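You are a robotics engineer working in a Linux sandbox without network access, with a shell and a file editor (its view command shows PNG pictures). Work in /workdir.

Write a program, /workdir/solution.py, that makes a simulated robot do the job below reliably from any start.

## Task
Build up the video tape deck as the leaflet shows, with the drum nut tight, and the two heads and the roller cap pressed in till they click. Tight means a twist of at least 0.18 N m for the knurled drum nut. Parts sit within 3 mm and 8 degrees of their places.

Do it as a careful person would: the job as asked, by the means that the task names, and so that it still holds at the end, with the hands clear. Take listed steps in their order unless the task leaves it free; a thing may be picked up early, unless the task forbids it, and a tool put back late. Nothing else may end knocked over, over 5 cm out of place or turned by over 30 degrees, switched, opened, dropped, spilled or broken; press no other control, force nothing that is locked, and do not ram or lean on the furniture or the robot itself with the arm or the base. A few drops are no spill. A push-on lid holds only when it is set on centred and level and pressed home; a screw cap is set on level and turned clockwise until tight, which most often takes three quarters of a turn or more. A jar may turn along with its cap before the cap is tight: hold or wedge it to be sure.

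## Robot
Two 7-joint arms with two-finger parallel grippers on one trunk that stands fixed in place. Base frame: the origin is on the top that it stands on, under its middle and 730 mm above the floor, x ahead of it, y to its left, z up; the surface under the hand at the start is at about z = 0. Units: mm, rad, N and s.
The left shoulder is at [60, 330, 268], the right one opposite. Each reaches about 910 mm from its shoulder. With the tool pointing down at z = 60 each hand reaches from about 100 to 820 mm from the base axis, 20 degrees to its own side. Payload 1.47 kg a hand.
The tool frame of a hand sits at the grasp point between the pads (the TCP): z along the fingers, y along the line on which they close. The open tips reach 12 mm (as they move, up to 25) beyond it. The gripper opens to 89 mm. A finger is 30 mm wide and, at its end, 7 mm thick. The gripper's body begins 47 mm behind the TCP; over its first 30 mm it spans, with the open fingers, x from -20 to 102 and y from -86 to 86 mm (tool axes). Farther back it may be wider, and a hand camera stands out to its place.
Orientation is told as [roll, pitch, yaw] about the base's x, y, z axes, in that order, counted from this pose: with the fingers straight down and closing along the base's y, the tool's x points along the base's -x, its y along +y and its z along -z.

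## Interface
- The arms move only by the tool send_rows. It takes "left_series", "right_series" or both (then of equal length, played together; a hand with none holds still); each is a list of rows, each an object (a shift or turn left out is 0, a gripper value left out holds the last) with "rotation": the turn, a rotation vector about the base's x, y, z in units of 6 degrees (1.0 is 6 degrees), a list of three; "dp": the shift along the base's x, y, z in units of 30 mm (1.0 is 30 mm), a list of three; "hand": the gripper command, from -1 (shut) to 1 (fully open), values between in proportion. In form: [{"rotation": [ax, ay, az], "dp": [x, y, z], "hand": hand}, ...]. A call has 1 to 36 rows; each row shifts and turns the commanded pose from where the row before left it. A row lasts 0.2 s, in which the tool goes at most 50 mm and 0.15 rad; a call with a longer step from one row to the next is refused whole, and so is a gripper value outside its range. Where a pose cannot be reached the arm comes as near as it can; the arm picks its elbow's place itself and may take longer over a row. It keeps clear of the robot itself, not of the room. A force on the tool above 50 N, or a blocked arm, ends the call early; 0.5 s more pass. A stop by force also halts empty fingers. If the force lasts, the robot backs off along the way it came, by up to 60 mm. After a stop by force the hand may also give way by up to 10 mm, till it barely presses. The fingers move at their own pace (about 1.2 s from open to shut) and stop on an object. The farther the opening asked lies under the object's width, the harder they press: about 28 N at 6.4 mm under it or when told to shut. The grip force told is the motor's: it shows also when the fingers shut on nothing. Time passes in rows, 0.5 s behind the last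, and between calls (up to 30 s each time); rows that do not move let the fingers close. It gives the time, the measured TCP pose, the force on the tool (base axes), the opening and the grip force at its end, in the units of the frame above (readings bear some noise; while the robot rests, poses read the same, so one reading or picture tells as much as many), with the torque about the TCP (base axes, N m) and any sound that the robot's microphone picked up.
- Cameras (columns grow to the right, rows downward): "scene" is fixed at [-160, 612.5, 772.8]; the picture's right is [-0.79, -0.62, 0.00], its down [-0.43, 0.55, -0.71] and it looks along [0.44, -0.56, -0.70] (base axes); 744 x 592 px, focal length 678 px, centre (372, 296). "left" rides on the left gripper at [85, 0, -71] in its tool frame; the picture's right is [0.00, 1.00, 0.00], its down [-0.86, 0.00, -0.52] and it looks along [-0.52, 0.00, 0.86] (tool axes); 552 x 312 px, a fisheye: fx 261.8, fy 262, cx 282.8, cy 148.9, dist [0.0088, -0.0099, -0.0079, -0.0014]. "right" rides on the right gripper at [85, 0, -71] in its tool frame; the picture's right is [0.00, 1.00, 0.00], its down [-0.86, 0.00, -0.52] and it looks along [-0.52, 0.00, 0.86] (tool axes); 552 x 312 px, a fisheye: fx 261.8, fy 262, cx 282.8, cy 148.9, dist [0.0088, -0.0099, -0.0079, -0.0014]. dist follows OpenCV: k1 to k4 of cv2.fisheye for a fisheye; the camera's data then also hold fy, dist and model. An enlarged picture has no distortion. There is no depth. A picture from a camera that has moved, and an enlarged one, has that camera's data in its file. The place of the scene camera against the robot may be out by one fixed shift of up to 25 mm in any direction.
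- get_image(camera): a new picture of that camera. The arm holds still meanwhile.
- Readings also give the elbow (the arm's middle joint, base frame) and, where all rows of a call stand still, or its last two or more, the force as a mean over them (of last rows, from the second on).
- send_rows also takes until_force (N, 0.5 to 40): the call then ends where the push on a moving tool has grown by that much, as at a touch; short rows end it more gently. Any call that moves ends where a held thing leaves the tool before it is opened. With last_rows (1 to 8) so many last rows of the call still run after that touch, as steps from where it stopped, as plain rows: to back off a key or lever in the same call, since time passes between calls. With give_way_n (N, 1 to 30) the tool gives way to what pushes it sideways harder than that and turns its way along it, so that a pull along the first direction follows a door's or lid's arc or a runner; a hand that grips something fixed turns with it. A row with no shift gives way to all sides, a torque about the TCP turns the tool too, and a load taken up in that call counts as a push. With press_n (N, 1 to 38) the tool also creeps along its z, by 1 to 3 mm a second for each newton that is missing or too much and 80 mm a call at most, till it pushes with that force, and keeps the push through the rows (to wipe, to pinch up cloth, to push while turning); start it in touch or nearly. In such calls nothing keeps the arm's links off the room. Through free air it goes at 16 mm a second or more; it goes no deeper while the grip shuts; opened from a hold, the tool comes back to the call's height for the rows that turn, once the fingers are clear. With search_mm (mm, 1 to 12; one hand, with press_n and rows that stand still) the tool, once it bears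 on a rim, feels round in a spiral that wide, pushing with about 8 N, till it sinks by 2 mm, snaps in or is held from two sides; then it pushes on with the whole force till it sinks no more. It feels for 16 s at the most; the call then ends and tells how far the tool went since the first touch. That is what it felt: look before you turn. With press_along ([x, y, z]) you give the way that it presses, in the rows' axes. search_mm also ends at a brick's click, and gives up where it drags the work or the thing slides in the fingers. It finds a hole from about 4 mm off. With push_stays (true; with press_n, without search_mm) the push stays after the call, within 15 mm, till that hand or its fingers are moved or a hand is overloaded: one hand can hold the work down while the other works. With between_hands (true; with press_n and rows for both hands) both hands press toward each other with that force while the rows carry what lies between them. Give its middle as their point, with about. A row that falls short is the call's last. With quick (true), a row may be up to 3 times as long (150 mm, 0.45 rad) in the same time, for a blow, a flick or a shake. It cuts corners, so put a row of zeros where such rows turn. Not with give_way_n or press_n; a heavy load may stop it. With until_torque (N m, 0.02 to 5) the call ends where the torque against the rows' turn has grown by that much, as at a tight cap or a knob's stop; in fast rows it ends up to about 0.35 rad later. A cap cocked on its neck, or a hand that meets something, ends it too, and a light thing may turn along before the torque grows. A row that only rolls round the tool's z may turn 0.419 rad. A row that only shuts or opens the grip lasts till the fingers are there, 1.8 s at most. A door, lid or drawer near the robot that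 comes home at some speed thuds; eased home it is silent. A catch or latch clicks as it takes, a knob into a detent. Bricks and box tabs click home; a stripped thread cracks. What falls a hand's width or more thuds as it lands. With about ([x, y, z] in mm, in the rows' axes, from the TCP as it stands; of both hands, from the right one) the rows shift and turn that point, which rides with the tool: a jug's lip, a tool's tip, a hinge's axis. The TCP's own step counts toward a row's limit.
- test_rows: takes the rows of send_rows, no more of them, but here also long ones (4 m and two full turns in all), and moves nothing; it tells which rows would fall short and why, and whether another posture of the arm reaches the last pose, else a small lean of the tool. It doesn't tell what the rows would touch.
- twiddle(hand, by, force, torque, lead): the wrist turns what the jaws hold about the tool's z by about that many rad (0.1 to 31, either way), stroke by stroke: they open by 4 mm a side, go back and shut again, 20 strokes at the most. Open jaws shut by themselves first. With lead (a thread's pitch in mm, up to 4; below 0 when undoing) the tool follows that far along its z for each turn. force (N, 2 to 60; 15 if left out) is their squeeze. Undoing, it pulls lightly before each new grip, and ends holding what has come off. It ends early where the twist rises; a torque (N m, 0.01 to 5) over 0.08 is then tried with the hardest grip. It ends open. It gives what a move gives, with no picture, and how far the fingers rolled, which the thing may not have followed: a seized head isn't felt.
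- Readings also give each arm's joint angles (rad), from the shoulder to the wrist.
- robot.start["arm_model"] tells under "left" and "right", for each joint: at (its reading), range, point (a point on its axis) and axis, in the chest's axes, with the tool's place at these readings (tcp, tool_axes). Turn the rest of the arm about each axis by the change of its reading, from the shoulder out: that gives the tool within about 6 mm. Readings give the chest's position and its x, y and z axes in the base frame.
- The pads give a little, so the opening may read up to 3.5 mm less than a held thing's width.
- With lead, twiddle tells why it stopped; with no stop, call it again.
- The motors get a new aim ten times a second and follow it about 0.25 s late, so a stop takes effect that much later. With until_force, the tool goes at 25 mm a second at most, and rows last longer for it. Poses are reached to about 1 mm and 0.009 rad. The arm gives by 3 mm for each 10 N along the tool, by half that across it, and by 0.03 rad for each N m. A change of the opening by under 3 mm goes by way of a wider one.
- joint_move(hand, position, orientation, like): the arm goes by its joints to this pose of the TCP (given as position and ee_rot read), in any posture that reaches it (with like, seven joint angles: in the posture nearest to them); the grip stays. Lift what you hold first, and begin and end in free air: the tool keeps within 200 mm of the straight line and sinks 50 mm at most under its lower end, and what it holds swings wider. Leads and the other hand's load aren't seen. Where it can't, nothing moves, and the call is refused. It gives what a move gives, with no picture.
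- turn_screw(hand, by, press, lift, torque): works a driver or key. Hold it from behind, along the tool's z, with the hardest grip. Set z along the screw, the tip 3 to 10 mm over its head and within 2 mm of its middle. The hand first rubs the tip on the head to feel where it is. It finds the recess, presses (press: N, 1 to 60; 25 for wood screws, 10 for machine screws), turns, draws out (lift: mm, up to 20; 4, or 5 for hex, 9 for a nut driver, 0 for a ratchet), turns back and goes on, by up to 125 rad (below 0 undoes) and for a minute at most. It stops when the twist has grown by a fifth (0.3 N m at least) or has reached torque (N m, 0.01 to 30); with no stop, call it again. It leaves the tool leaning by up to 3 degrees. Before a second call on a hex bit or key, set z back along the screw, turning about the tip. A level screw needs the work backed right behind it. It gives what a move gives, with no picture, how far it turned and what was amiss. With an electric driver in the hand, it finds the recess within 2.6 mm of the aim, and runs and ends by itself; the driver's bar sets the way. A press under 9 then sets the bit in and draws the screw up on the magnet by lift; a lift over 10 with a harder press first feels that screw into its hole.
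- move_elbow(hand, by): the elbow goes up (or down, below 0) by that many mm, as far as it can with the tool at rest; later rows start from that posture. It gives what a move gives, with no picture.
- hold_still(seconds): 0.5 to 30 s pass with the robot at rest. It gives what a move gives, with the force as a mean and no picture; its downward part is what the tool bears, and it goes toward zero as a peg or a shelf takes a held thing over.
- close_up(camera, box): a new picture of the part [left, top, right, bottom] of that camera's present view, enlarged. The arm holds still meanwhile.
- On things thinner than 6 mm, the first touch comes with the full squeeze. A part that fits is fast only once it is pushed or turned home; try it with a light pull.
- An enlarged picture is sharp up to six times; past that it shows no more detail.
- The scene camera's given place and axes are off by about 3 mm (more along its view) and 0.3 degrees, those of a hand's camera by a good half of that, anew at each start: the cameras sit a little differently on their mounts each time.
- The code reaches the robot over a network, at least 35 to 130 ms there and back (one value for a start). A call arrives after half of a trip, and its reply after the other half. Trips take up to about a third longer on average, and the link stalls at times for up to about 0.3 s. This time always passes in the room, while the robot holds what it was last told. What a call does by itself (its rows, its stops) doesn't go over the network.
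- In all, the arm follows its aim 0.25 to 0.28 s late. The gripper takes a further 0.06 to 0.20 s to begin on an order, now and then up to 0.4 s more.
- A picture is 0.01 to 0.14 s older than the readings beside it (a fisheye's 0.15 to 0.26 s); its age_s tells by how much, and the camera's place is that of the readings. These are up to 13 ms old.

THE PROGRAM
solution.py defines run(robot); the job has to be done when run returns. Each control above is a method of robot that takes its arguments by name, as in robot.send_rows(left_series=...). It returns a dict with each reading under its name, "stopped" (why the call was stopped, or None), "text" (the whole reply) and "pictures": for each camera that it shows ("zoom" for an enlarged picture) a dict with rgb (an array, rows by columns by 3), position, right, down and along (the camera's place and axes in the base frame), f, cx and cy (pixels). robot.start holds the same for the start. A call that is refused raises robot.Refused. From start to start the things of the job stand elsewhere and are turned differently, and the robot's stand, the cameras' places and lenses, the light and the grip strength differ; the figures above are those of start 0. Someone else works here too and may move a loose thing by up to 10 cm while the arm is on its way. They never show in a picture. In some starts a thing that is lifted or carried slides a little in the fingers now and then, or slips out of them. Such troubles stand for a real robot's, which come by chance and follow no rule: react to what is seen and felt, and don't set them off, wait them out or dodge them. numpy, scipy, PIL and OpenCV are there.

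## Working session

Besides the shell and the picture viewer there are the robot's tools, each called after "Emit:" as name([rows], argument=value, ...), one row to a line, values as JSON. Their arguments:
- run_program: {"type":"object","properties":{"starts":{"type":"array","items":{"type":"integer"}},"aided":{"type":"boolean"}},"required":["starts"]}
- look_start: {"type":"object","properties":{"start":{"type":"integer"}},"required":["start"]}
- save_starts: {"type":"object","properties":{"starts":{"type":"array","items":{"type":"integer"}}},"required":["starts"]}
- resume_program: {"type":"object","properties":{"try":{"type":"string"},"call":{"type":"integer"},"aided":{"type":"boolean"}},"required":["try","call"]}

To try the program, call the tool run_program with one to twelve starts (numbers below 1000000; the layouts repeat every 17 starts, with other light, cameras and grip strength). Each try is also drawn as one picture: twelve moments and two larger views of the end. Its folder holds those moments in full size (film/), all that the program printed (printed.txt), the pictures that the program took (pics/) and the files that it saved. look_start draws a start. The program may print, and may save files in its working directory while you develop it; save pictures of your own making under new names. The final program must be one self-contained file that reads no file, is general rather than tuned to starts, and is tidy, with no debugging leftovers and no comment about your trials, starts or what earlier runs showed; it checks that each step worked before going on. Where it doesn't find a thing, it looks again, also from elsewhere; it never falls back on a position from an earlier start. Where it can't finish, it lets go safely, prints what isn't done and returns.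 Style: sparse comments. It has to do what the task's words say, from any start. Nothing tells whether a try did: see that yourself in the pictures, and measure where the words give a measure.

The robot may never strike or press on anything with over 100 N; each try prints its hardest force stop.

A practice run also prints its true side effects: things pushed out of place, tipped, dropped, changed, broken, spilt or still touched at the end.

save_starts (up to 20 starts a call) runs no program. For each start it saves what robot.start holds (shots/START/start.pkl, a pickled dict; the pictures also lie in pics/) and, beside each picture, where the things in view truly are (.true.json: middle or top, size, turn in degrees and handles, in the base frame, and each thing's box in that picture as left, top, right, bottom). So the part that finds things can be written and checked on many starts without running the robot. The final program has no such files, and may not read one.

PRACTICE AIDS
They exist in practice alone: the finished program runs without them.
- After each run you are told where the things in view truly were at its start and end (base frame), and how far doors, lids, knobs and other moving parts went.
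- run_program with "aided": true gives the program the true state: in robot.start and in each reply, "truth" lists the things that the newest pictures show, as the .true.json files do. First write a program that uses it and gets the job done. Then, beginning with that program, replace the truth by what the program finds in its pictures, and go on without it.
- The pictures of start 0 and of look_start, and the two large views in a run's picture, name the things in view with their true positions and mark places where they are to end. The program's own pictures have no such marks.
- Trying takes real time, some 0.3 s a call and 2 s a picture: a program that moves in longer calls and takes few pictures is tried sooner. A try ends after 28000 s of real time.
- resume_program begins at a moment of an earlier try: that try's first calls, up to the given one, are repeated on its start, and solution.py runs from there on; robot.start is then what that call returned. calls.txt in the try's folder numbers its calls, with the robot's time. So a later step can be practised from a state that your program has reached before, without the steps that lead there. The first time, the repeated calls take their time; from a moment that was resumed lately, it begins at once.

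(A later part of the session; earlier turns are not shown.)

```bash
cd /workdir && cat src/d_arm.py src/e_hand.py
```

```text
# ---------------------------------------------------------------- the arms' geometry

UPPER, FORE, WRIST = np.array([52.5, 0, 293]), np.array([-77.5, 0, 342.5]), np.array([-76, 0, 246.8])
FLIP = np.diag([-1., -1., 1.])
LINKS = [  # link, two ends and radius of each capsule of the right arm; the left is its mirror image
    (0, (0, 0, -220), (0, 0, -100), 52), (0, (0, -20, -50), (0, -25, 0), 50), (0, (0, 10, 0), (0, 40, 0), 52),
    (1, (0, 85, 0), (0, 85, 100), 50), (1, (0, 40, 120), (0, 0, 135), 50),
    (2, (0, 0, 180), (30, 0, 260), 48), (2, (52, 20, 293), (52, -45, 293), 48),
    (3, (0, -87, 0), (-70, -85, 60), 48), (3, (-77, -40, 70), (-77, 0, 75), 48), (3, (-77, 0, 110), (-77, 0, 185), 47),
    (4, (0, -25, -130), (0, -62, -85), 34), (4, (0, -62, -55), (0, -55, 0), 39),
    (5, (0, -20, 0), (0, 18, 0), 42), (5, (-35, 10, -12), (-76, 0, -36), 41), (5, (-76, 0, 0), (-76, 0, 70), 40)]


def balls_along(a, b, radius, gap):
    a, b = np.array(a, float), np.array(b, float)
    centres = np.linspace(a, b, int(np.ceil(np.linalg.norm(b - a) / gap)) + 1)
    return np.c_[centres, np.full(len(centres), radius)]


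def hand_balls(width):
    """Balls (x, y, z, radius in tool axes) that cover the hand at this opening."""
    tip, half = tip_reach(width), width / 2
    balls = [balls_along((0, 0, -165), (0, 0, -140), 41, 25), balls_along((0, -16, -115), (0, 16, -115), 35, 32),
             balls_along((0, -24, -88), (0, 24, -88), 30, 24), balls_along((0, -30, -66), (0, 30, -66), 24, 20),
             balls_along((70, 0, -88), (40, 0, -120), 13, 16), [[87, 0, -72, 25]]]
    for s in (-1, 1):
        balls.append([[-41, s * 6, -91, 16], [-41, s * 6, -106, 16], [0, s * 42, -161, 15]])
        balls.append(balls_along((-12, s * (half + 3.5), tip - 3), (12, s * (half + 3.5), tip - 3), 4, 6))
        for z in (14, 26, 38):
            balls.append(balls_along((-9, s * (half + 7), tip - z), (9, s * (half + 7), tip - z), 7.5, 9))
        balls.append(balls_along((0, s * (half + 10), tip - 55), (0, s * (half + 25), tip - 77), 19, 28))
        balls.append([[0, s * (half + 13), tip - 92, 17]])
    return np.vstack(balls)


class Solids:
    """Boxes and upright cylinders that the arms have to keep clear of."""

    def __init__(self):
        self.boxes, self.cylinders = [], []

    def add_box(self, low, high, T=np.eye(4)):
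        low, high = np.array(low, float), np.array(high, float)
        self.boxes.append((inverse(T @ pose((low + high) / 2)), (high - low) / 2))

    def add_cylinder(self, x, y, radius, top):
        self.cylinders.append((x, y, radius, top))

    def add_shape(self, shape, T):
        for x, y, r, z0, z1 in shape.rounds[shape.rounds[:, 4] - shape.rounds[:, 3] > 1]:
            if lean(T) < .03:
                top = apply(T, [x, y, z1])
                self.add_cylinder(top[0], top[1], r, top[2])
            else:
                self.add_box((x - r, y - r, z0), (x + r, y + r, z1), T)
        for low, high in shape.blocks[np.ptp(shape.blocks, axis=1).min(1) > .5]:
            self.add_box(low, high, T)

    def distance(self, points):
        flat = points.reshape(-1, 3)
        best = np.full(len(flat), 200.)
        low = np.flatnonzero(flat[:, 2] < 180)
        near = flat[low]
        for T, half in self.boxes:
            among = slice(None) if half.max() > 160 or half[2] > 30 else low
            d = abs(apply(T, flat[among])) - half
            outside = np.maximum(d, 0)
            inside = np.minimum(np.maximum(np.maximum(d[:, 0], d[:, 1]), d[:, 2]), 0)
            best[among] = np.minimum(best[among], np.sqrt(np.einsum('ij,ij->i', outside, outside)) + inside)
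        for x, y, radius, top in self.cylinders:
            a, b = np.hypot(near[:, 0] - x, near[:, 1] - y) - radius, near[:, 2] - top
            best[low] = np.minimum(best[low], np.where((a > 0) & (b > 0), np.hypot(a, b), np.maximum(a, b)))
        return best.reshape(points.shape[:-1])

    def hides(self, eye, points):
        return (self.distance(points + np.linspace(0, .7, 12)[:, None, None] * (eye - points)) < 0).any(0)


class Arm:
    """Kinematics and shape of one arm."""

    def __init__(self, side, start):
        model = start['arm_model'][side]
        self.side = side
        self.shoulder = np.array(model['point'][0]) + start['chest position']
        self.mirror = round(model['axis'][0][2])
        self.sign = np.array([self.mirror, 1.] * 4)[:7]
        self.low, self.high = np.array(model['range']).T
        self.links = [np.vstack([balls_along(a, b, r, 42) for k, a, b, r in LINKS if k == link])
                      * [1, self.mirror, 1, 1] for link in range(6)]

    def frames(self, q):
        q = np.atleast_2d(q) * self.sign
        R = [rot_z(q[:, 0])]
        for j in range(1, 7):
            R.append(R[-1] @ (rot_y if j % 2 else rot_z)(q[:, j]))
        R[6] = R[6] @ FLIP
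        shoulder = np.tile(self.shoulder, (len(q), 1))
        elbow = shoulder + R[2] @ UPPER
        wrist = elbow + R[3] @ FORE
        return R, [shoulder, shoulder, shoulder, elbow, wrist, wrist, wrist + R[5] @ WRIST]

    def tool(self, q):
        R, t = self.frames(q)
        return pose(t[6][0], R[6][0])

    def postures(self, poses, steps=72):
        """All postures that reach these tool poses, sampled over the last joint, and which pose each is for."""
        poses = np.asarray(poses)
        index = np.repeat(np.arange(len(poses)), steps)
        q7 = np.tile(np.linspace(-2.85, 2.85, steps), len(poses))
        R6 = (poses[:, :3, :3] @ FLIP)[index] @ rot_z(-q7)
        d = poses[index, :3, 3] - R6 @ WRIST - self.shoulder
        a, b = np.linalg.norm(UPPER), np.linalg.norm(FORE)
        bend = ((d * d).sum(1) - a * a - b * b) / (2 * a * b)
        q4 = np.arctan2(UPPER[0], UPPER[2]) - np.arctan2(FORE[0], FORE[2]) + np.arccos(bend.clip(-1, 1))
        v4, v6 = rot_y(-q4) @ UPPER + FORE, np.einsum('nji,nj->ni', R6, d)
        k = v4[:, 2] / np.hypot(v6[:, 0], v6[:, 2])
        ok = (abs(bend) < .99) & (abs(k) < 1)
        index, q4, q7, R6, v4, v6, k = (v[ok] for v in (index, q4, q7, R6, v4, v6, k))
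        found, owner = [], []
        for s6 in (1, -1):
            q6 = wrap(s6 * np.arccos(k) - np.arctan2(v6[:, 0], v6[:, 2]))
            u = np.einsum('nij,nj->ni', rot_y(q6), v6)
            q5 = wrap(np.arctan2(0, v4[:, 0]) - np.arctan2(u[:, 1], u[:, 0]))
            M = R6 @ rot_y(-q6) @ rot_z(-q5) @ rot_y(-q4)
            for s in (1, -1):
                q = np.stack([np.arctan2(s * M[:, 1, 2], s * M[:, 0, 2]), s * np.arccos(M[:, 2, 2].clip(-1, 1)),
                              np.arctan2(s * M[:, 2, 1], -s * M[:, 2, 0]), q4, q5, q6, q7], 1) * self.sign
                keep = self.room_to_limits(q) > .12
                found.append(q[keep])
                owner.append(index[keep])
        return np.concatenate(found), np.concatenate(owner)

    def room_to_limits(self, q):
        return np.minimum(q - self.low, self.high - q).min(-1)

    def strain(self, q):
        """A cost that grows near the joints' limits and near postures in which the arm steers badly."""
        room = self.room_to_limits(q)
        stiff = np.maximum(.35 - abs(q[..., 1]), 0) + np.maximum(.35 - abs(np.sin(q[..., 5])), 0)
        return np.where(room > .1, 5 * np.maximum(.45 - room, 0) + 2 * stiff + 3 * np.maximum(q[..., 3] - 2.5, 0), np.inf)

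    def follow(self, q, goals, steps=8):
        """The postures along straight tool moves from q to goals, as the robot's least-motion rule gives them."""
        q, goals = np.array(q, ndmin=2), np.array(goals, ndmin=3)
        R, t = self.frames(q)
        p0, R0 = t[6], R[6]
        twist = turn_vector(goals[:, :3, :3] @ R0.transpose(0, 2, 1))
        trail = []
        for share in np.r_[1:steps + 1, steps] / steps:
            aim = turn(twist * share) @ R0
            error = np.c_[(p0 + (goals[:, :3, 3] - p0) * share - t[6]) / 1000, turn_vector(aim @ R[6].transpose(0, 2, 1))]
            axes = np.stack([R[j][:, :, 1 if j % 2 else 2] * self.sign[j] for j in range(7)], 1)
            J = np.concatenate([np.cross(axes, t[6][:, None] - np.stack(t, 1)) / 1000, axes], 2)
            q = q + (J @ np.linalg.solve(J.transpose(0, 2, 1) @ J + 1e-5 * np.eye(6), error[..., None]))[..., 0]
            R, t = self.frames(q)
            trail.append(q)
        return np.stack(trail, 1), np.linalg.norm(t[6] - goals[:, :3, 3], axis=1)

    def balls(self, q, hand):
        """Centres (posture, ball, 3), radii and link numbers of the balls that cover arm and hand."""
        R, t = self.frames(q)
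        shapes = self.links + [hand]
        centres = [s[:, :3] @ R[j].transpose(0, 2, 1) + t[j][:, None] for j, s in enumerate(shapes)]
        return (np.concatenate(centres, 1), np.concatenate([s[:, 3] for s in shapes]),
                np.repeat(np.arange(7), [len(s) for s in shapes]))


def ball_gap(a, ra, b, rb):
    """Least gap, for each posture, between two sets of balls."""
    square = (a * a).sum(-1)[..., :, None] + (b * b).sum(-1)[..., None, :] - 2 * a @ np.swapaxes(b, -1, -2)
    return (np.sqrt(np.maximum(square, 0)) - ra[:, None] - rb).min((-1, -2))


class Space:
    """Where one arm, with its hand and load, may go among the solids and the other arm."""

    def __init__(self, arm, hand, solids, other):
        self.arm, self.hand, self.solids, self.other = arm, hand, solids, other

    def clearance(self, q):
        shape = np.shape(q)[:-1]
        q = np.reshape(q, (-1, 7))
        if not len(q):
            return np.zeros(shape)
        c, r, link = self.arm.balls(q, self.hand)
        moving = link > 0
        gap = (self.solids.distance(c[:, moving]) - r[moving] - np.where(link[moving] < 6, 6, 0)).min(1)
        bulky = (r > 12) | (np.arange(len(r)) % 4 == 0)
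        gap = np.minimum(gap, ball_gap(c[:, moving & bulky], r[moving & bulky], *self.other) - 25)
        for first, second, slack in ((link < 2, link > 3, 8), (link < 4, link == 6, 8), (link < 1, link == 3, 0),
                                     (link == 4, (link == 6) & (r < 35), 0)):
            gap = np.minimum(gap, ball_gap(c[:, first], r[first], c[:, second & bulky], r[second & bulky]) - slack)
        return gap.reshape(shape)

    def passable(self, a, b, margin):
        """Whether the straight joint move from a to b is clear."""
        q = np.linspace(a, b, int(abs(b - a).max() / .05) + 3)
        if len(q) > 12 and self.clearance(q[3:-3:5]).min() < min(margin, 0):
            return False
        gap = self.clearance(q)
        way = np.linspace(0, abs(b - a).max(), len(q))
        needed = np.minimum(margin, np.minimum(gap[0] - 2 + 20 * way, gap[-1] - 2 + 20 * way[::-1]))
        return bool((gap >= needed).all())

    def route(self, start, goal, rounds, seed=0, margin=15):
        """Postures after start, joined by clear joint moves, that end at goal; none if no way is found."""
        if self.passable(start, goal, margin):
            return self.legs(start, goal)
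        rng = np.random.default_rng(seed)
        trees = [[[start]], [[goal]]]
        for attempt in range(rounds):
            mine, theirs = trees[attempt % 2], trees[1 - attempt % 2]
            aim = start + (goal - start) * rng.random() + rng.normal(size=7) * min(.2 + attempt / 200, 1.2)
            branch = min(mine, key=lambda path: np.linalg.norm(path[-1] - aim))
            step = aim - branch[-1]
            q = np.clip(branch[-1] + step * min(1, 1.2 / np.linalg.norm(step)), self.arm.low + .2, self.arm.high - .2)
            if self.clearance(q) < margin or not self.passable(branch[-1], q, margin):
                continue
            mine.append(branch + [q])
            for far in sorted(theirs, key=lambda path: np.linalg.norm(path[-1] - q))[:3]:
                if self.passable(q, far[-1], margin):
                    path = mine[-1] + far[::-1]
                    return self.shorten(path[::-1] if attempt % 2 else path, margin)
        return []

    def shorten(self, path, margin):
        kept, i = [], 0
        while i < len(path) - 1:
            j = next(j for j in range(len(path) - 1, i, -1) if j == i + 1 or self.passable(path[i], path[j], margin))
            kept += self.legs(path[i], path[j])
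            i = j
        return kept

    def legs(self, a, b):
        """The joint move from a to b, cut into pieces on which the tool keeps near a straight line."""
        tcp = self.arm.frames(np.linspace(a, b, 17))[1][6]
        share = ((tcp - tcp[0]) @ unit(tcp[-1] - tcp[0])).clip(0, np.linalg.norm(tcp[-1] - tcp[0]))
        astray = np.linalg.norm(tcp - tcp[0] - share[:, None] * unit(tcp[-1] - tcp[0]), axis=1)
        if astray.max() < 130 and tcp[:, 2].min() > min(tcp[0, 2], tcp[-1, 2]) - 30:
            return [b]
        return self.legs(a, (a + b) / 2) + self.legs((a + b) / 2, b)


# ---------------------------------------------------------------- moving a hand

SAFE_HEIGHT = 92.


def viewer(target, distance, azimuth, elevation):
    """The tool pose from which the camera sees target, along this direction, a little above its own axis."""
    flat = np.array([np.cos(azimuth), np.sin(azimuth), 0])
    ahead = flat * np.cos(elevation) - UP * np.sin(elevation)
    right = np.cross(flat, UP)
    R = np.c_[right, np.cross(ahead, right), ahead] @ turn([-8 * DEG, 0, 0])
    return pose(target - distance * ahead, R) @ inverse(CAMERA_ON_TOOL)


class Hand:
    """One arm with its gripper and camera."""

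    def __init__(self, cell, side):
        self.cell, self.side = cell, side
        self.arm = Arm(side, cell.reading)
        self.lens = cell.reading['pictures'][side]
        self.mount, self.calibrated, self.mat = np.eye(4), False, None
        self.part, self.held, self.hold = None, None, None
        self.other, self.parked = None, False
        self.aim = self.tool

    def read(self, name):
        return np.array(self.cell.reading[f'{self.side}_{name}'], float)

    @property
    def q(self):
        return self.read('joint angles')

    @property
    def width(self):
        return float(self.read('width'))

    @property
    def tool(self):
        return pose(self.read('position'), Rotation.from_euler('xyz', self.read('ee_rot')).as_matrix() @ DOWN)

    def balls(self):
        load = [np.r_[self.part.middle(self.held), self.part.bulk]] if self.part else []
        return np.vstack([hand_balls(self.width), *load])

    def space(self, solids, balls):
        centres, radii, _ = self.other.arm.balls(self.other.q, self.other.balls())
        return Space(self.arm, balls, solids, (centres[0][radii > 12], radii[radii > 12]))

    def send(self, rows, goal=None, **options):
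        """Sends rows that lead to goal. The arm stops a little off its aim each time, so the aim is kept track of."""
        reply = self.cell.command('send_rows', **{self.side + '_series': rows}, **options)
        goal, tool = self.aim if goal is None else goal, self.tool
        miss = tool[:3, 3] - goal[:3, 3]
        if reply['stopped'] or 'press_n' in options:
            way = UP if 'press_n' in options else unit(goal[:3, 3] - self.aim[:3, 3])
            goal = shifted(goal, way * (miss @ way))
            miss = tool[:3, 3] - goal[:3, 3]
        turned_off = np.linalg.norm(turn_vector(goal[:3, :3].T @ tool[:3, :3])) > .012
        self.aim = tool if turned_off or np.linalg.norm(miss) > 2.5 else shifted(goal, miss / 6)
        return reply

    def grip(self, width):
        return self.send([{'hand': float(np.clip(width / 44.5 - 1, -1, 1))}, {}])

    def press(self, force, rows=6):
        """Presses straight down, and tells whether something clicked."""
        reply = self.send([{}] * rows, press_n=force, press_along=[0, 0, -1])
        return any(word in str(reply.get('heard')) for word in ('snap', 'click'))

    def glide(self, goal, step=20., sweep=.08, **options):
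        """Moves the tool straight to goal, step mm and sweep rad to a row, and tells why it stopped short, if it did."""
        while True:
            shift, twist = goal[:3, 3] - self.aim[:3, 3], turn_vector(goal[:3, :3] @ self.aim[:3, :3].T)
            count = int(max(np.linalg.norm(shift) / step, np.linalg.norm(twist) / sweep)) + 1
            row = {'dp': (shift / count / 30).tolist(), 'rotation': (twist / count / (6 * DEG)).tolist()}
            share, before = min(36 / count, 1), self.tool
            stopped = self.send([row] * min(count, 36), nudge(self.aim, np.r_[shift, twist] * share), **options)['stopped']
            if stopped or count <= 36 or np.allclose(before, self.tool, atol=.3):
                return stopped

    def creep(self, goal):
        """Moves to goal near things, and gives up at a touch."""
        if self.glide(goal, 5, .04, until_force=5):
            raise Trouble('the hand met something')

    def rise(self):
        """Lifts the hand straight up into free air."""
        goal = raised(self.aim, self.balls())
        if goal[2, 3] > self.aim[2, 3] + 3 and self.glide(goal, 5, until_force=12):
            raise Trouble('the hand was stopped as it rose')

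    def settle(self, goal, within=.5):
        """Brings the tool to goal, trying until it has come to rest close to it."""
        for attempt in range(10):
            if self.glide(goal, 8):
                raise Trouble('the hand was stopped on its way')
            miss = self.tool[:3, 3] - goal[:3, 3]
            if np.linalg.norm(miss * [1, 1, .4]) < within + .04 * attempt:
                return
        if np.linalg.norm(miss) > 2.5:
            raise Trouble('the hand does not get to its place')

    def options(self, paths, costs, solids, balls):
        """(cost, path number, posture at its first pose) for straight paths that the arm can follow, best first."""
        order, found = np.argsort(costs)[:min(np.isfinite(costs).sum(), 160)], []
        for first in range(0, len(order), 32):
            if not found or found[0][0] > costs[order[first]] + 2:
                found += self.options_among(order[first:first + 32], paths, costs, solids, balls)
                found.sort(key=lambda option: option[0])
        return found

    def options_among(self, chosen, paths, costs, solids, balls):
        q, index = self.arm.postures(paths[chosen, -1], 40)
        index = chosen[index]
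        cost = costs[index] + .25 * np.linalg.norm(q - self.q, axis=1) + self.arm.strain(q)
        keep = np.argsort(cost)[:900]
        space = self.space(solids, balls)
        gap = space.clearance(q[keep])
        order = np.argsort(cost[keep] + crowding(gap))[:min(60, (gap > 3).sum())]
        q, index, gap = q[keep][order], index[keep][order], gap[order]
        strain = self.arm.strain(q)
        for leg in range(paths.shape[1] - 2, -1, -1):
            if len(q):
                trail, miss = self.arm.follow(q, paths[index, leg], 5)
                gap = np.where(miss < .5, np.minimum(gap, space.clearance(trail[:, :5]).min(1)), -1)
                strain = np.maximum(strain, self.arm.strain(trail).max(1))
                q = trail[:, -1]
        cost = costs[index] + .25 * np.linalg.norm(q - self.q, axis=1) + strain + crowding(gap)
        return [(cost[k], index[k], q[k]) for k in np.flatnonzero(np.isfinite(cost))]

    def travel(self, options):
        """Takes the arm through free air to the best of the options that it can get to; gives its path number."""
        space = self.space(self.cell.room.solids(SAFE_HEIGHT), self.balls())
        options = [o for o in options if space.clearance(o[2]) > 1]
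        near = [(o, 0) for o in options[:12] if o[0] < options[0][0] + 1]
        for seed, ((_, index, goal), rounds) in enumerate(near + [(o, 400) for o in options[:3] + options[3::6]]):
            path = space.route(self.q, goal, rounds, seed)
            self.parked = False
            if path and all(self.swing(q) for q in path):
                return index
        raise Trouble(f'the {self.side} arm finds no free way')

    def swing(self, q):
        T = self.arm.tool(q)
        try:
            reply = self.cell.command('joint_move', hand=self.side, position=T[:3, 3].tolist(), like=q.tolist(),
                                      orientation=Rotation.from_matrix(T[:3, :3] @ DOWN).as_euler('xyz').tolist())
        except self.cell.robot.Refused:
            return False
        self.aim = pose(self.tool[:3, 3], T[:3, :3])
        if reply['stopped']:
            self.aim = self.tool
            raise Trouble('the arm was stopped on its way')
        return abs(self.q - q).max() < .3

    def free_options(self, poses, costs=None):
        solids, balls, poses = self.cell.room.solids(SAFE_HEIGHT), self.balls(), np.array(poses)
        costs = np.zeros(len(poses)) if costs is None else np.array(costs, float)
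        return self.options(poses[:, None], costs + crowding(hand_gap(solids, balls, poses)), solids, balls)

    def look(self, target, size):
        """An enlarged picture, about size mm across, around target."""
        self.cell.rest()
        v = apply(inverse(self.tool @ CAMERA_ON_TOOL), target)
        lens, aside = self.lens, np.hypot(v[0], v[1]) + 1e-9
        frame = np.array(np.shape(lens['rgb'])[1::-1], float)
        half = np.clip(np.arctan2(size / 2, np.linalg.norm(v)) * lens['f'], 30, frame[1] / 2)
        middle = np.array([lens['cx'], lens['cy']]) + lens['f'] * np.arctan2(aside, v[2]) * v[:2] / aside
        middle = np.clip(middle, half, frame - half)
        reply = self.cell.robot.close_up(camera=self.side, box=np.r_[middle - half, middle + half].tolist())
        return View(reply['pictures']['zoom'], self.tool, self.width, self.mount, self.links(self.q), self.mat)

    def links(self, q):
        """Centres and radii of the balls that cover this arm, at q, and the other arm with its hand."""
        centres, radii, link = self.arm.balls(q, self.balls())
        theirs, their_radii, _ = self.other.arm.balls(self.other.q, self.other.balls())
        return np.vstack([centres[0][link < 6], theirs[0]]), np.r_[radii[link < 6], their_radii]

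    def view_options(self, target, size, choices, solids):
        """Options for seeing target from these (distance, azimuth, elevation, cost), with the arms out of the way."""
        poses = np.array([viewer(target, *choice[:3]) for choice in choices])
        eyes = (poses @ CAMERA_ON_TOOL)[:, :3, 3]
        rays = target + unit(eyes - target)[:, None] * np.arange(25, 200, 8)[:, None]
        costs = np.array([choice[3] for choice in choices]) + np.maximum(15 - solids.distance(rays).min(1), 0) / 4
        field = np.vstack([target + circle(size * share, count) for share, count in ((.1, 3), (.3, 8), (.5, 12))])
        options = [(cost + 12 * behind_balls(eyes[k], field, *self.links(q)).mean(), k, q)
                   for cost, k, q in self.free_options(poses, costs)]
        return sorted(options, key=lambda option: option[0])


def raised(T, balls):
    """T, lifted if need be until the balls are in free air."""
    return shifted(T, UP * max(SAFE_HEIGHT + 12 - (apply(T, balls[:, :3])[:, 2] - balls[:, 3]).min(), 0))


def hand_gap(solids, balls, poses):
    """The least gap between the solids and the balls of a hand at each of these poses."""
    centres = balls[:, :3] @ poses[:, :3, :3].transpose(0, 2, 1) + poses[:, None, :3, 3]
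    return (solids.distance(centres) - balls[:, 3]).min(1)


def crowding(gap):
    return np.where(gap > 3, np.maximum(35 - gap, 0) ** 2 / 400, np.inf)
```

```bash
cd /workdir && cat src/f_room.py src/g_find.py src/h_cell.py
```

```text
# ---------------------------------------------------------------- the room

CELL = 3.
PLAN_X, PLAN_Y = np.meshgrid(np.arange(-120, 800, CELL), np.arange(-620, 620, CELL))
BOARD_TOP, SHELF_TOP = 9., 400.
BOARD = Shape(blocks=[((-110, -150, BOARD_TOP - .8), (110, 150, BOARD_TOP), 'wood')], gap=5)


def mat_colour(views):
    """The mat's colour to this camera; it is the bluest large thing on the table."""
    rgb = np.vstack([cv2.blur(view.rgb, (3, 3))[::4, ::4].reshape(-1, 3) for view in views]).astype(float)
    warmth = np.log((rgb[:, 0] + 8) / (rgb[:, 2] + 8))
    return np.median(rgb[warmth < np.percentile(warmth, 10) + .1], 0)


def plan(views, paint, z):
    """A map of the table at height z: the mean of what paint gives for the views that show each place."""
    points = np.dstack([PLAN_X, PLAN_Y, 0 * PLAN_X + z])
    total, count = 0 * PLAN_X, 0 * PLAN_X
    for view in views:
        pixels = view.project(points)
        total += sample(paint(view) * view.clear(), pixels)
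        count += sample(view.clear(), pixels)
    return total / np.maximum(count, 1)


def best_rectangle(values, half, yaws, rim=10):
    """The pose of the rectangle that holds high values and has low ones round it, and their mean inside."""
    reach = int(np.hypot(*half) / CELL + 2 * rim / CELL)
    x, y = np.mgrid[-reach:reach + 1, -reach:reach + 1][::-1] * CELL
    found = []
    for yaw in yaws:
        out = np.maximum(abs(x * np.cos(yaw) + y * np.sin(yaw)) - half[0], abs(y * np.cos(yaw) - x * np.sin(yaw)) - half[1])
        inside = np.clip(.5 - out / CELL, 0, 1)
        score = cv2.filter2D(values.astype(np.float32), -1, 2 * inside - (out < rim), borderType=cv2.BORDER_CONSTANT)
        at = np.unravel_index(score.argmax(), score.shape)
        found.append((score[at] / inside.sum(), pose((PLAN_X[at], PLAN_Y[at], 0), rot_z(yaw))))
    return max(found, key=lambda f: f[0])


def level(T):
    return pose([*T[:2, 3], 0], rot_z(heading(T)))


def fit_flat(shape, T, views, reaches=(5, 4, 3, 2, 1.5, 1, .7, .5, .4)):
    return level(fit(shape, T, views, [20, 20, .01, 1e-4, 1e-4, .2], reaches))


def support(shape, T, views):
    """The share of the shape's edges that these views bear out."""
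    shares, counts = np.array([edge_support(shape, T, view) for view in views]).T
    return shares @ counts / max(counts.sum(), 1)


class Room:
    """The walls, the leaflet, the boards and the deck; until they are seen, the room is taken to be narrow."""

    def __init__(self):
        self.left, self.right, self.back = 450., -490., -100.
        self.leaflet, self.leaflet_half = pose((500, -30, 0)), 300.
        self.boards, self.deck = [], None

    def measure(self, views):
        mat = plan(views, lambda view: 2 * view.likeness('mat') - 1, 0)
        rows = PLAN_Y[(mat > .5).sum(1) > 50, 0]
        if not len(rows) or np.ptp(rows) < 800:
            raise Trouble('the mat is not seen')
        self.right, self.left, self.back = rows.min() - 28, rows.max() + 30, PLAN_X[0, (mat > .5).sum(0) > 30].min()
        paper = plan(views, lambda view: 1 - 2 * view.ground() - view.likeness('plate'), 0) * (PLAN_X > 430)
        score, T = best_rectangle(paper, (20, 212), np.arange(-10, 11) * DEG, 16)
        if score > .5:
            self.leaflet, self.leaflet_half = T @ pose((-20, 0, 0)), 216.
        wood = plan(views, lambda view: view.likeness('wood') - view.likeness('mat'), BOARD_TOP)
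        self.boards = []
        for side in (PLAN_Y > 0) & (PLAN_Y < rows.max()), (PLAN_Y < 0) & (PLAN_Y > rows.min()):
            score, T = best_rectangle(wood * side, (110, 150), np.arange(0, 180, 2) * DEG)
            if score > .5:
                self.boards.append(fit_flat(BOARD, T, views))

    def find_deck(self, views):
        plate = plan(views, lambda view: .7 * view.likeness('plate') + .3 - 1.3 * view.ground(), PLATE)
        _, T = best_rectangle(plate * (PLAN_X < self.leaflet[0, 3] + 10), (133, 98), np.arange(0, 180, 2) * DEG)
        poses = [fit_flat(DECK, T @ pose(R=rot_z(a)), views) for a in (0, np.pi)]
        shares = [support(DECK, T, views) for T in poses]
        if max(shares) < .22:
            raise Trouble('the deck is not seen')
        self.deck = poses[np.argmax(shares)]

    def levels(self, point, reach):
        """The heights of what a thing within reach of this point may rest on."""
        found, covered = [], False
        for T, half, top in [(board, (110, 150), BOARD_TOP) for board in self.boards] + [(self.deck, (131, 96), PLATE)]:
            out = (abs(apply(inverse(T), point)[:2]) - half).max()
            found += [top] * bool(out < reach)
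            covered |= out < -reach
        return sorted(set(found + [0.] * (not covered)))

    def solids(self, floor=0.):
        solids, big = Solids(), 2000
        solids.add_box((-big, -big, -100), (big, big, floor))
        solids.add_box((-big, -big, 0), (big, self.right, big))
        solids.add_box((-big, self.left, 0), (big, big, SHELF_TOP))
        solids.add_box((self.leaflet[0, 3] + 205, -big, 0), (big, big, big))
        solids.add_box((-70, -35, 0), (92, 35, 115))
        solids.add_box((-300, -40, 0), (25, 40, 1200))
        solids.add_cylinder(0, 0, 55, 60)
        for y in (-330, 330):
            solids.add_cylinder(60, y, 64, 25)
        for front, top in ((-2, 70), (20, 135), (44, 200), (66, 268)):
            solids.add_box((front, -self.leaflet_half, 0), (195, self.leaflet_half, top), self.leaflet)
        return solids
# ---------------------------------------------------------------- finding the parts

def resting_turns(part, detail):
    """Ways in which a part may be turned as it rests: roughly (0), finely (1), or with the rare ones too (2)."""
    def ring(tilt, count, spin=0., span=2 * np.pi):
        return [rot_z(a) @ rot_y(tilt * DEG) @ rot_z(spin) for a in np.arange(count) * span / count]

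    if part.round:
        turns = [np.eye(3)] + (ring(14, 8) + ring(28, 14) + ring(43, 18) if detail else ring(25, 7) + ring(45, 7))
        if part.two_ended:
            return turns + ring(90, 12, span=np.pi) + (ring(68, 20) if detail else [])
        if detail == 2:
            turns += [R for tilt in range(60, 170, 15) for R in ring(tilt, int(22 * np.sin(tilt * DEG)))]
        return turns + ring(90, 12) + ring(180, 1)
    turns = ring(0, 12, span=np.pi)
    for spin in (0, np.pi / 2):
        turns += ring(90, 24, spin) if detail else ring(90, 8, spin, np.pi)
        turns += [R for tilt in (22, 45, 68, 112, 150) for R in ring(tilt, 20, spin)] if detail == 2 else []
    return turns + ring(180, 12, span=np.pi) if detail else turns


def likely(part, T):
    """Parts seldom rest upside down, and flat ones seldom on their rims."""
    tall = part.height > 1.8 * part.radius
    return 1. if lean(T) < (100 if tall else 55) * DEG or part.two_ended else .97 if not part.round else .75


def evidence(part, T, view, shifts=np.zeros((1, 3))):
    """What the picture's colours and edges say for the part at T, moved by each shift, and the most they could say."""
    shape, middle = part.shape, part.middle(T)
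    eye, centre = apply(inverse(T), view.eye), view.project(middle)
    moves = view.project(middle + shifts) - centre
    step = part.bulk / 10
    pixels = centre + np.mgrid[-11:12, -11:12].reshape(2, -1).T * step / view.pixel_size(middle)
    reach, piece = shape.cast(eye, view.rays(pixels) @ T[:3, :3])
    colours = np.where(np.isfinite(reach), shape.colours[piece], '')
    score, most = np.zeros(len(shifts)), 0.
    for colour in set(colours) & set(COLOURS):
        at = pixels[colours == colour, None]
        score += .3 * step ** 2 * sample(view.odds(colour), at + moves).sum(0)
        most += .3 * step ** 2 * (.7 * sample(view.clear(), at) + .3).sum()
    points, tangents = shape.edges(eye)
    at = view.project(apply(T, points))
    along = view.project(apply(T, points + tangents)) - at
    length = np.linalg.norm(along, axis=1) * view.pixel_size(middle) * shape.gap
    x, y = unit(along).T
    grain = sample(view.grain(), at[:, None] + moves)
    score += (length * (y * y - x * x)) @ grain[..., 0] - (length * 2 * x * y) @ grain[..., 1]
    return score, most + length @ (.7 * sample(view.clear(), at[:, None])[:, 0] + .3)


def guesses(part, views, near, reach, room, detail):
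    """(score, share of the best possible, pose) for each way that the part may rest near a point, best first."""
    steps = np.arange(-reach, reach + .1, 1.2)
    shifts = np.stack(np.meshgrid(steps, steps, [0.]), -1).reshape(-1, 3)
    found = []
    for R in resting_turns(part, detail):
        for z in room.levels(near, reach + part.radius):
            T = part.resting(np.r_[near[:2], z], R)
            score, most = (sum(column) for column in zip(*[evidence(part, T, view, shifts) for view in views]))
            best = score.max() * likely(part, T)
            found.append((best, best / most, shifted(T, shifts[score.argmax()])))
    return sorted(found, key=lambda guess: -guess[0])


def spots(part, views, free, count=7):
    """Points on the table where the part's colours gather."""
    colours = set(part.shape.colours) & set(COLOURS)
    paint = free * plan(views, lambda view: np.max([view.likeness(c) for c in colours], 0) * (1 - view.ground()), part.height * .8)
    sigma = part.radius / CELL * .6
    amount = ndimage.gaussian_filter(paint, sigma) - ndimage.gaussian_filter(paint, 3 * sigma)
    peaks = np.argwhere((amount == ndimage.maximum_filter(amount, 7)) & (amount > .04) & free)
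    return [np.array([PLAN_X[i, j], PLAN_Y[i, j], part.height / 2])
            for i, j in sorted(peaks, key=lambda peak: -amount[tuple(peak)])[:count]]


def sightings(part, views, room, free):
    """(worth, share, pose) of whatever looks like the part in the views."""
    found = []
    for point in part.not_at[-2:]:
        free = free & ~near_on_plan(point, 12)
    for point in spots(part, views, free):
        clearness = [sample(view.clear(), view.project(point + circle(part.radius, 8))[None]).mean()
                     + .5 * unit(view.eye - point)[2] for view in views]
        score, share, T = guesses(part, [views[np.argmax(clearness)]], point, 9, room, 0)[0]
        if share > .2:
            found.append((score * share, share, T))
    return found


def share_out(parts, views, room, free):
    """Gives each part the pose of a sighting of its own, or None, so that together they explain the views best."""
    places, doubtful = [], parts
    for _ in range(2):
        seen = [(part, *sighting) for part in {p.name: p for p in doubtful}.values() for sighting in sightings(part, views, room, free)]
        for part, worth, share, T in sorted(seen, key=lambda sighting: -sighting[1]):
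            place = next((p for p in places if np.linalg.norm((p[0] - part.middle(T))[:2]) < .6 * (p[1] + part.radius)), None)
            if place is None:
                place = part.middle(T), part.radius, {}
                places.append(place)
            if worth > place[2].get(part.name, (0,))[0]:
                place[2][part.name] = worth, share, T
        table = [[place[2].get(part.name, (0, 0, None)) for place in places] + [(0, 0, None)] * len(parts) for part in parts]
        _, chosen = linear_sum_assignment([[entry[0] for entry in row] for row in table], maximize=True)
        doubtful = []
        for part, row, k in zip(parts, table, chosen):
            _, share, part.T = row[k]
            if share < .5:
                doubtful.append(part)
            else:
                free = free & ~near_on_plan(part.middle(), part.radius + 4)


def near_on_plan(point, reach):
    return np.hypot(PLAN_X - point[0], PLAN_Y - point[1]) < reach


def laid_flat(part, T, room):
    """The nearest pose in which the part lies flat on what is under it, and the angle between the two."""
    ends = np.vstack([np.eye(3), -np.eye(3)])
    up = unit(T[2, :3] * [1, 1, 0]) if part.round and abs(T[2, 2]) < .7 else ends[(ends @ T[2, :3]).argmax()]
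    under = np.r_[part.middle(T)[:2], room.levels(part.middle(T), 0)[-1]]
    return part.resting(under, align(T[:3, :3] @ up, UP) @ T[:3, :3]), np.arccos(min(up @ T[2, :3], 1))


def pin_down(part, views, near, reach, room, detail):
    """The part's pose near a point, the share of the evidence for it, and the share of its edges seen."""
    found = []
    for _, _, T in guesses(part, views, near, reach, room, detail)[:6]:
        T = fit(part.shape, T, views, [3, 3, 1.5, .15, .15, .15], (2, 1.5, 1.1, .8, .6, .45, .3))
        flat, tilt = laid_flat(part, T, room)
        on_edge = len(room.levels(part.middle(T), part.radius * .9)) > 1
        poses = [(T, .8 if tilt < 6 * DEG or not on_edge else .93)]
        if tilt < 20 * DEG:
            poses.append((fit(part.shape, flat, views, [3, 3, .05, .001, .001, .1], (1.5, 1, .7, .5, .4, .3, .3)), 1))
        for T, prior in poses:
            score, most = (sum(column) for column in zip(*[evidence(part, T, view) for view in views]))
            edges = support(part.shape, T, views)
            found.append((score[0] * likely(part, T) * prior * (edges + .3), T, score[0] / most, edges))
    return max(found, key=lambda f: f[0])[1:]
# ---------------------------------------------------------------- looking round

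class Cell:
    """The robot, and what it knows of the room and the parts."""

    def __init__(self, robot):
        self.robot, self.reading, self.resting = robot, robot.start, False
        self.room, self.parts, self.surveys = Room(), parts_in_order(), 0
        self.hands = [Hand(self, 'left'), Hand(self, 'right')]
        self.hands[0].other, self.hands[1].other = self.hands[::-1]
        self.hand = self.hands[1]

    def command(self, name, **arguments):
        self.reading, self.resting = getattr(self.robot, name)(**arguments), name == 'hold_still'
        return self.reading

    def rest(self):
        if not self.resting:
            self.command('hold_still', seconds=.5)

    def park(self, hand):
        if not hand.parked:
            side = np.sign(hand.arm.shoulder[1])
            hand.travel(hand.free_options([pose((x, side * y, 520), rot_z(a * DEG) @ DOWN)
                                           for x, y in ((230, 380), (300, 350)) for a in range(0, 360, 45)]))
            hand.parked = True

    def park_both(self):
        try:
            self.park(self.hand)
        except Trouble:
            self.park(self.hand.other)
            self.park(self.hand)
        self.park(self.hand.other)

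    def draw_in(self):
        """Parks the arms at the start, when the walls are only known to be beyond them."""
        for hand in self.hands:
            (centres,), radii, _ = hand.arm.balls(hand.q, hand.balls())
            self.room.left = max(self.room.left, (centres[:, 1] + radii)[centres[:, 2] - radii < SHELF_TOP].max() + 10)
            self.room.right = min(self.room.right, (centres[:, 1] - radii).min() - 10)
        self.park_both()
        self.room = Room()

    def use(self, hand):
        """Makes this the working hand; the other one gets out of the way."""
        self.park(hand.other)
        self.hand = hand
        return hand

    def hands_for(self, point):
        return sorted(self.hands, key=lambda hand: abs(point[1] - hand.arm.shoulder[1]) - 150 * (hand is self.hand))

    def things(self, but=None):
        """Shapes and poses of the deck's fittings and of the parts that stand about or are fitted."""
        parts = [(p.shape, self.room.deck @ p.seat if p.fitted else p.T) for p in self.parts if p is not but]
        return [(FITTINGS, self.room.deck)] + [(shape, T) for shape, T in parts if T is not None]

    def obstacles(self, but=None):
        solids = self.room.solids()
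        for board in self.room.boards:
            solids.add_box((-110, -150, 0), (110, 150, BOARD_TOP), board)
        solids.add_box((-135, -100, 0), (135, 100, PLATE), self.room.deck)
        for shape, T in self.things(but):
            solids.add_shape(shape, T)
        return solids

    def view(self, target, size, choices, solids=Solids()):
        """A picture of target from the best of these (distance, azimuth, elevation, cost)."""
        self.hand.travel(self.hand.view_options(target, min(size, 380 if size > 200 else 60), choices, solids))
        return self.hand.look(target, size)

    def tiles(self, points):
        """Wide pictures from above these points, as far as the working hand gets there."""
        choices = [(distance, a * DEG, elevation * DEG, cost) for a in range(0, 360, 90)
                   for distance, elevation, cost in ((400, 90, 0), (420, 78, .4), (450, 66, 1.2))]
        views = []
        for x, y in points:
            try:
                views.append(self.view(np.array([x, y, 10.]), 380, choices))
            except Trouble:
                continue
        if not views:
            raise Trouble('the hand gets to no place to look from')
        return views

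    def survey(self):
        """Looks over the whole table, each time from other places, for the boards, the deck and the loose parts."""
        shift = circle(35 * min(self.surveys, 1), 5)[2 * self.surveys % 5]
        self.surveys += 1
        seen = {}
        for hand in (self.hand, self.hand.other):
            side = np.sign(self.use(hand).arm.shoulder[1])
            seen[hand] = self.tiles([(x + shift[0], side * y + shift[1]) for x, y in ((170, 350), (170, 110), (470, 110), (470, 350))])
            hand.mat = mat_colour(seen[hand])
            for view in seen[hand]:
                view.mat = hand.mat
        views = sum(seen.values(), [])
        self.room.measure(views)
        self.room.find_deck(views)
        for hand in (self.hand, self.hand.other):
            if not hand.calibrated:
                self.calibrate(self.use(hand))
                for view in seen[hand]:
                    view.T = view.tool @ CAMERA_ON_TOOL @ hand.mount
        self.room.boards = [fit_flat(BOARD, board, views) for board in self.room.boards]
        self.find_parts(views)

    def find_parts(self, views):
        room, loose = self.room, [part for part in self.parts if not part.fitted]
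        for part in loose:
            part.T = None
        fixed = room.solids(-50)
        if self.surveys == 1 or not any(part.handled for part in loose):
            fixed.add_box((-135, -100, 0), (135, 100, PLATE), room.deck)
        for view in views:
            view.covers, view.maps = view.covers + [(fixed, np.eye(4))] + self.things(), {}
        free = fixed.distance(np.dstack([PLAN_X, PLAN_Y, 0 * PLAN_X + 20])) > 4
        share_out(loose, views, room, free & (PLAN_X > room.back) & (PLAN_Y < room.left - 10) & (PLAN_Y > room.right + 10))

    def find_deck(self):
        """Looks for the deck round the place where it was."""
        self.room.find_deck(self.tiles(self.room.deck[:2, 3] + circle(70, 3)[:, :2]))

    def calibrate(self, hand):
        """Finds how the camera sits on the hand, from pictures of the deck from four sides."""
        for attempt in range(4):
            target, views = apply(self.room.deck, [0, 0, PLATE]), []
            for side in range(20 * attempt, 360, 90):
                choices = [((side + a) * DEG, e * DEG, abs(a) / 20 + (e - 62) / 10) for a in range(-60, 61, 20) for e in (62, 72, 82, 95)]
                hand.travel(hand.free_options([viewer(target, 270, a, e) for a, e, _ in choices], [c[2] for c in choices]))
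                views.append(hand.look(target, 300))
            deck, mount = fit_mount(self.room.deck, views)
            if min(support(DECK, deck, [view]) for view in views) > .42:
                self.room.deck, hand.mount, hand.calibrated = deck, mount, True
                return
            self.find_deck()
        raise Trouble('the camera cannot be matched to the deck')

    def inspect(self, part):
        """Settles a loose part's pose from two close pictures; gives these, or none if the part isn't there."""
        solids, views = self.obstacles(part), []
        point, reach = part.middle(), 12
        for heights in ((230, 88, 0), (260, 76, .6), (300, 64, 1.5)), ((220, 52, 0), (250, 60, .5), (300, 50, .8), (300, 70, 2)):
            choices = [(d, a * DEG, e * DEG, cost + self.view_cost(part, views, a * DEG, e * DEG))
                       for d, e, cost in heights for a in range(0, 360, 20)]
            views.append(self.view(point, 110, choices, solids))
            views[-1].covers += [(shape, T) for shape, T in self.things(part) if shape is FITTINGS or np.linalg.norm(T[:3, 3] - point) < 150]
            part.T, share, edges = pin_down(part, views, point, reach, self.room, 1)
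            if .2 < share < .62 and len(views) > 1:
                part.T, share, edges = pin_down(part, views, point, reach, self.room, 2)
            if share < .24 + .05 * len(views) or edges < .14 + .06 * len(views):
                part.not_at.append(point)
                part.T = None
                return []
            point, reach = part.middle(), 6
        return views

    @staticmethod
    def view_cost(part, views, azimuth, elevation):
        """A second picture should come from another side than the first, and show a head's marks."""
        if not views:
            return 0
        back = UP * np.sin(elevation) - np.array([np.cos(azimuth), np.sin(azimuth), 0]) * np.cos(elevation)
        first = unit(views[0].eye - part.middle())
        cost = max(30 - np.arccos(min(back @ first, 1)) / DEG, 0) / 5
        if not part.round:
            face = part.T[:3, np.ptp(part.shape.blocks[-1], axis=0).argmin()]
            cost += 10 * max(.55 - max(abs(face @ back), abs(face @ first)), 0)
        return cost


def fit_mount(deck, views):
    """The deck's pose and the camera's true seat on its mount, from views of the deck from several sides."""
    mount = np.eye(4)
    slack = np.array([50, 50, .02, 1e-4, 1e-4, 1, 2, 2, 3, .004, .004, .004])
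    for reach in (5, 4, 4, 3, 3, 2, 2, 1.5, 1, .7, .5, .4, .3, .3):
        rows, sides = [np.diag(1 / slack)], [-np.r_[np.zeros(6), mount[:3, 3], turn_vector(mount[:3, :3])] / slack]
        for view in views:
            a, b, points = edge_equations(DECK, deck, view, view.edges(DECK, deck), reach)
            pull = a[:, :3] @ view.T[:3, :3]
            rows.append(np.c_[a, -pull, -np.cross(apply(inverse(view.T), points), pull)])
            sides.append(b)
        a = np.vstack(rows)
        step = np.linalg.solve(a.T @ a, a.T @ np.concatenate(sides))
        deck, mount = level(nudge(deck, step[:6])), mount @ pose(step[6:9], turn(step[9:]))
        for view in views:
            view.T = view.tool @ CAMERA_ON_TOOL @ mount
    return deck, mount
```

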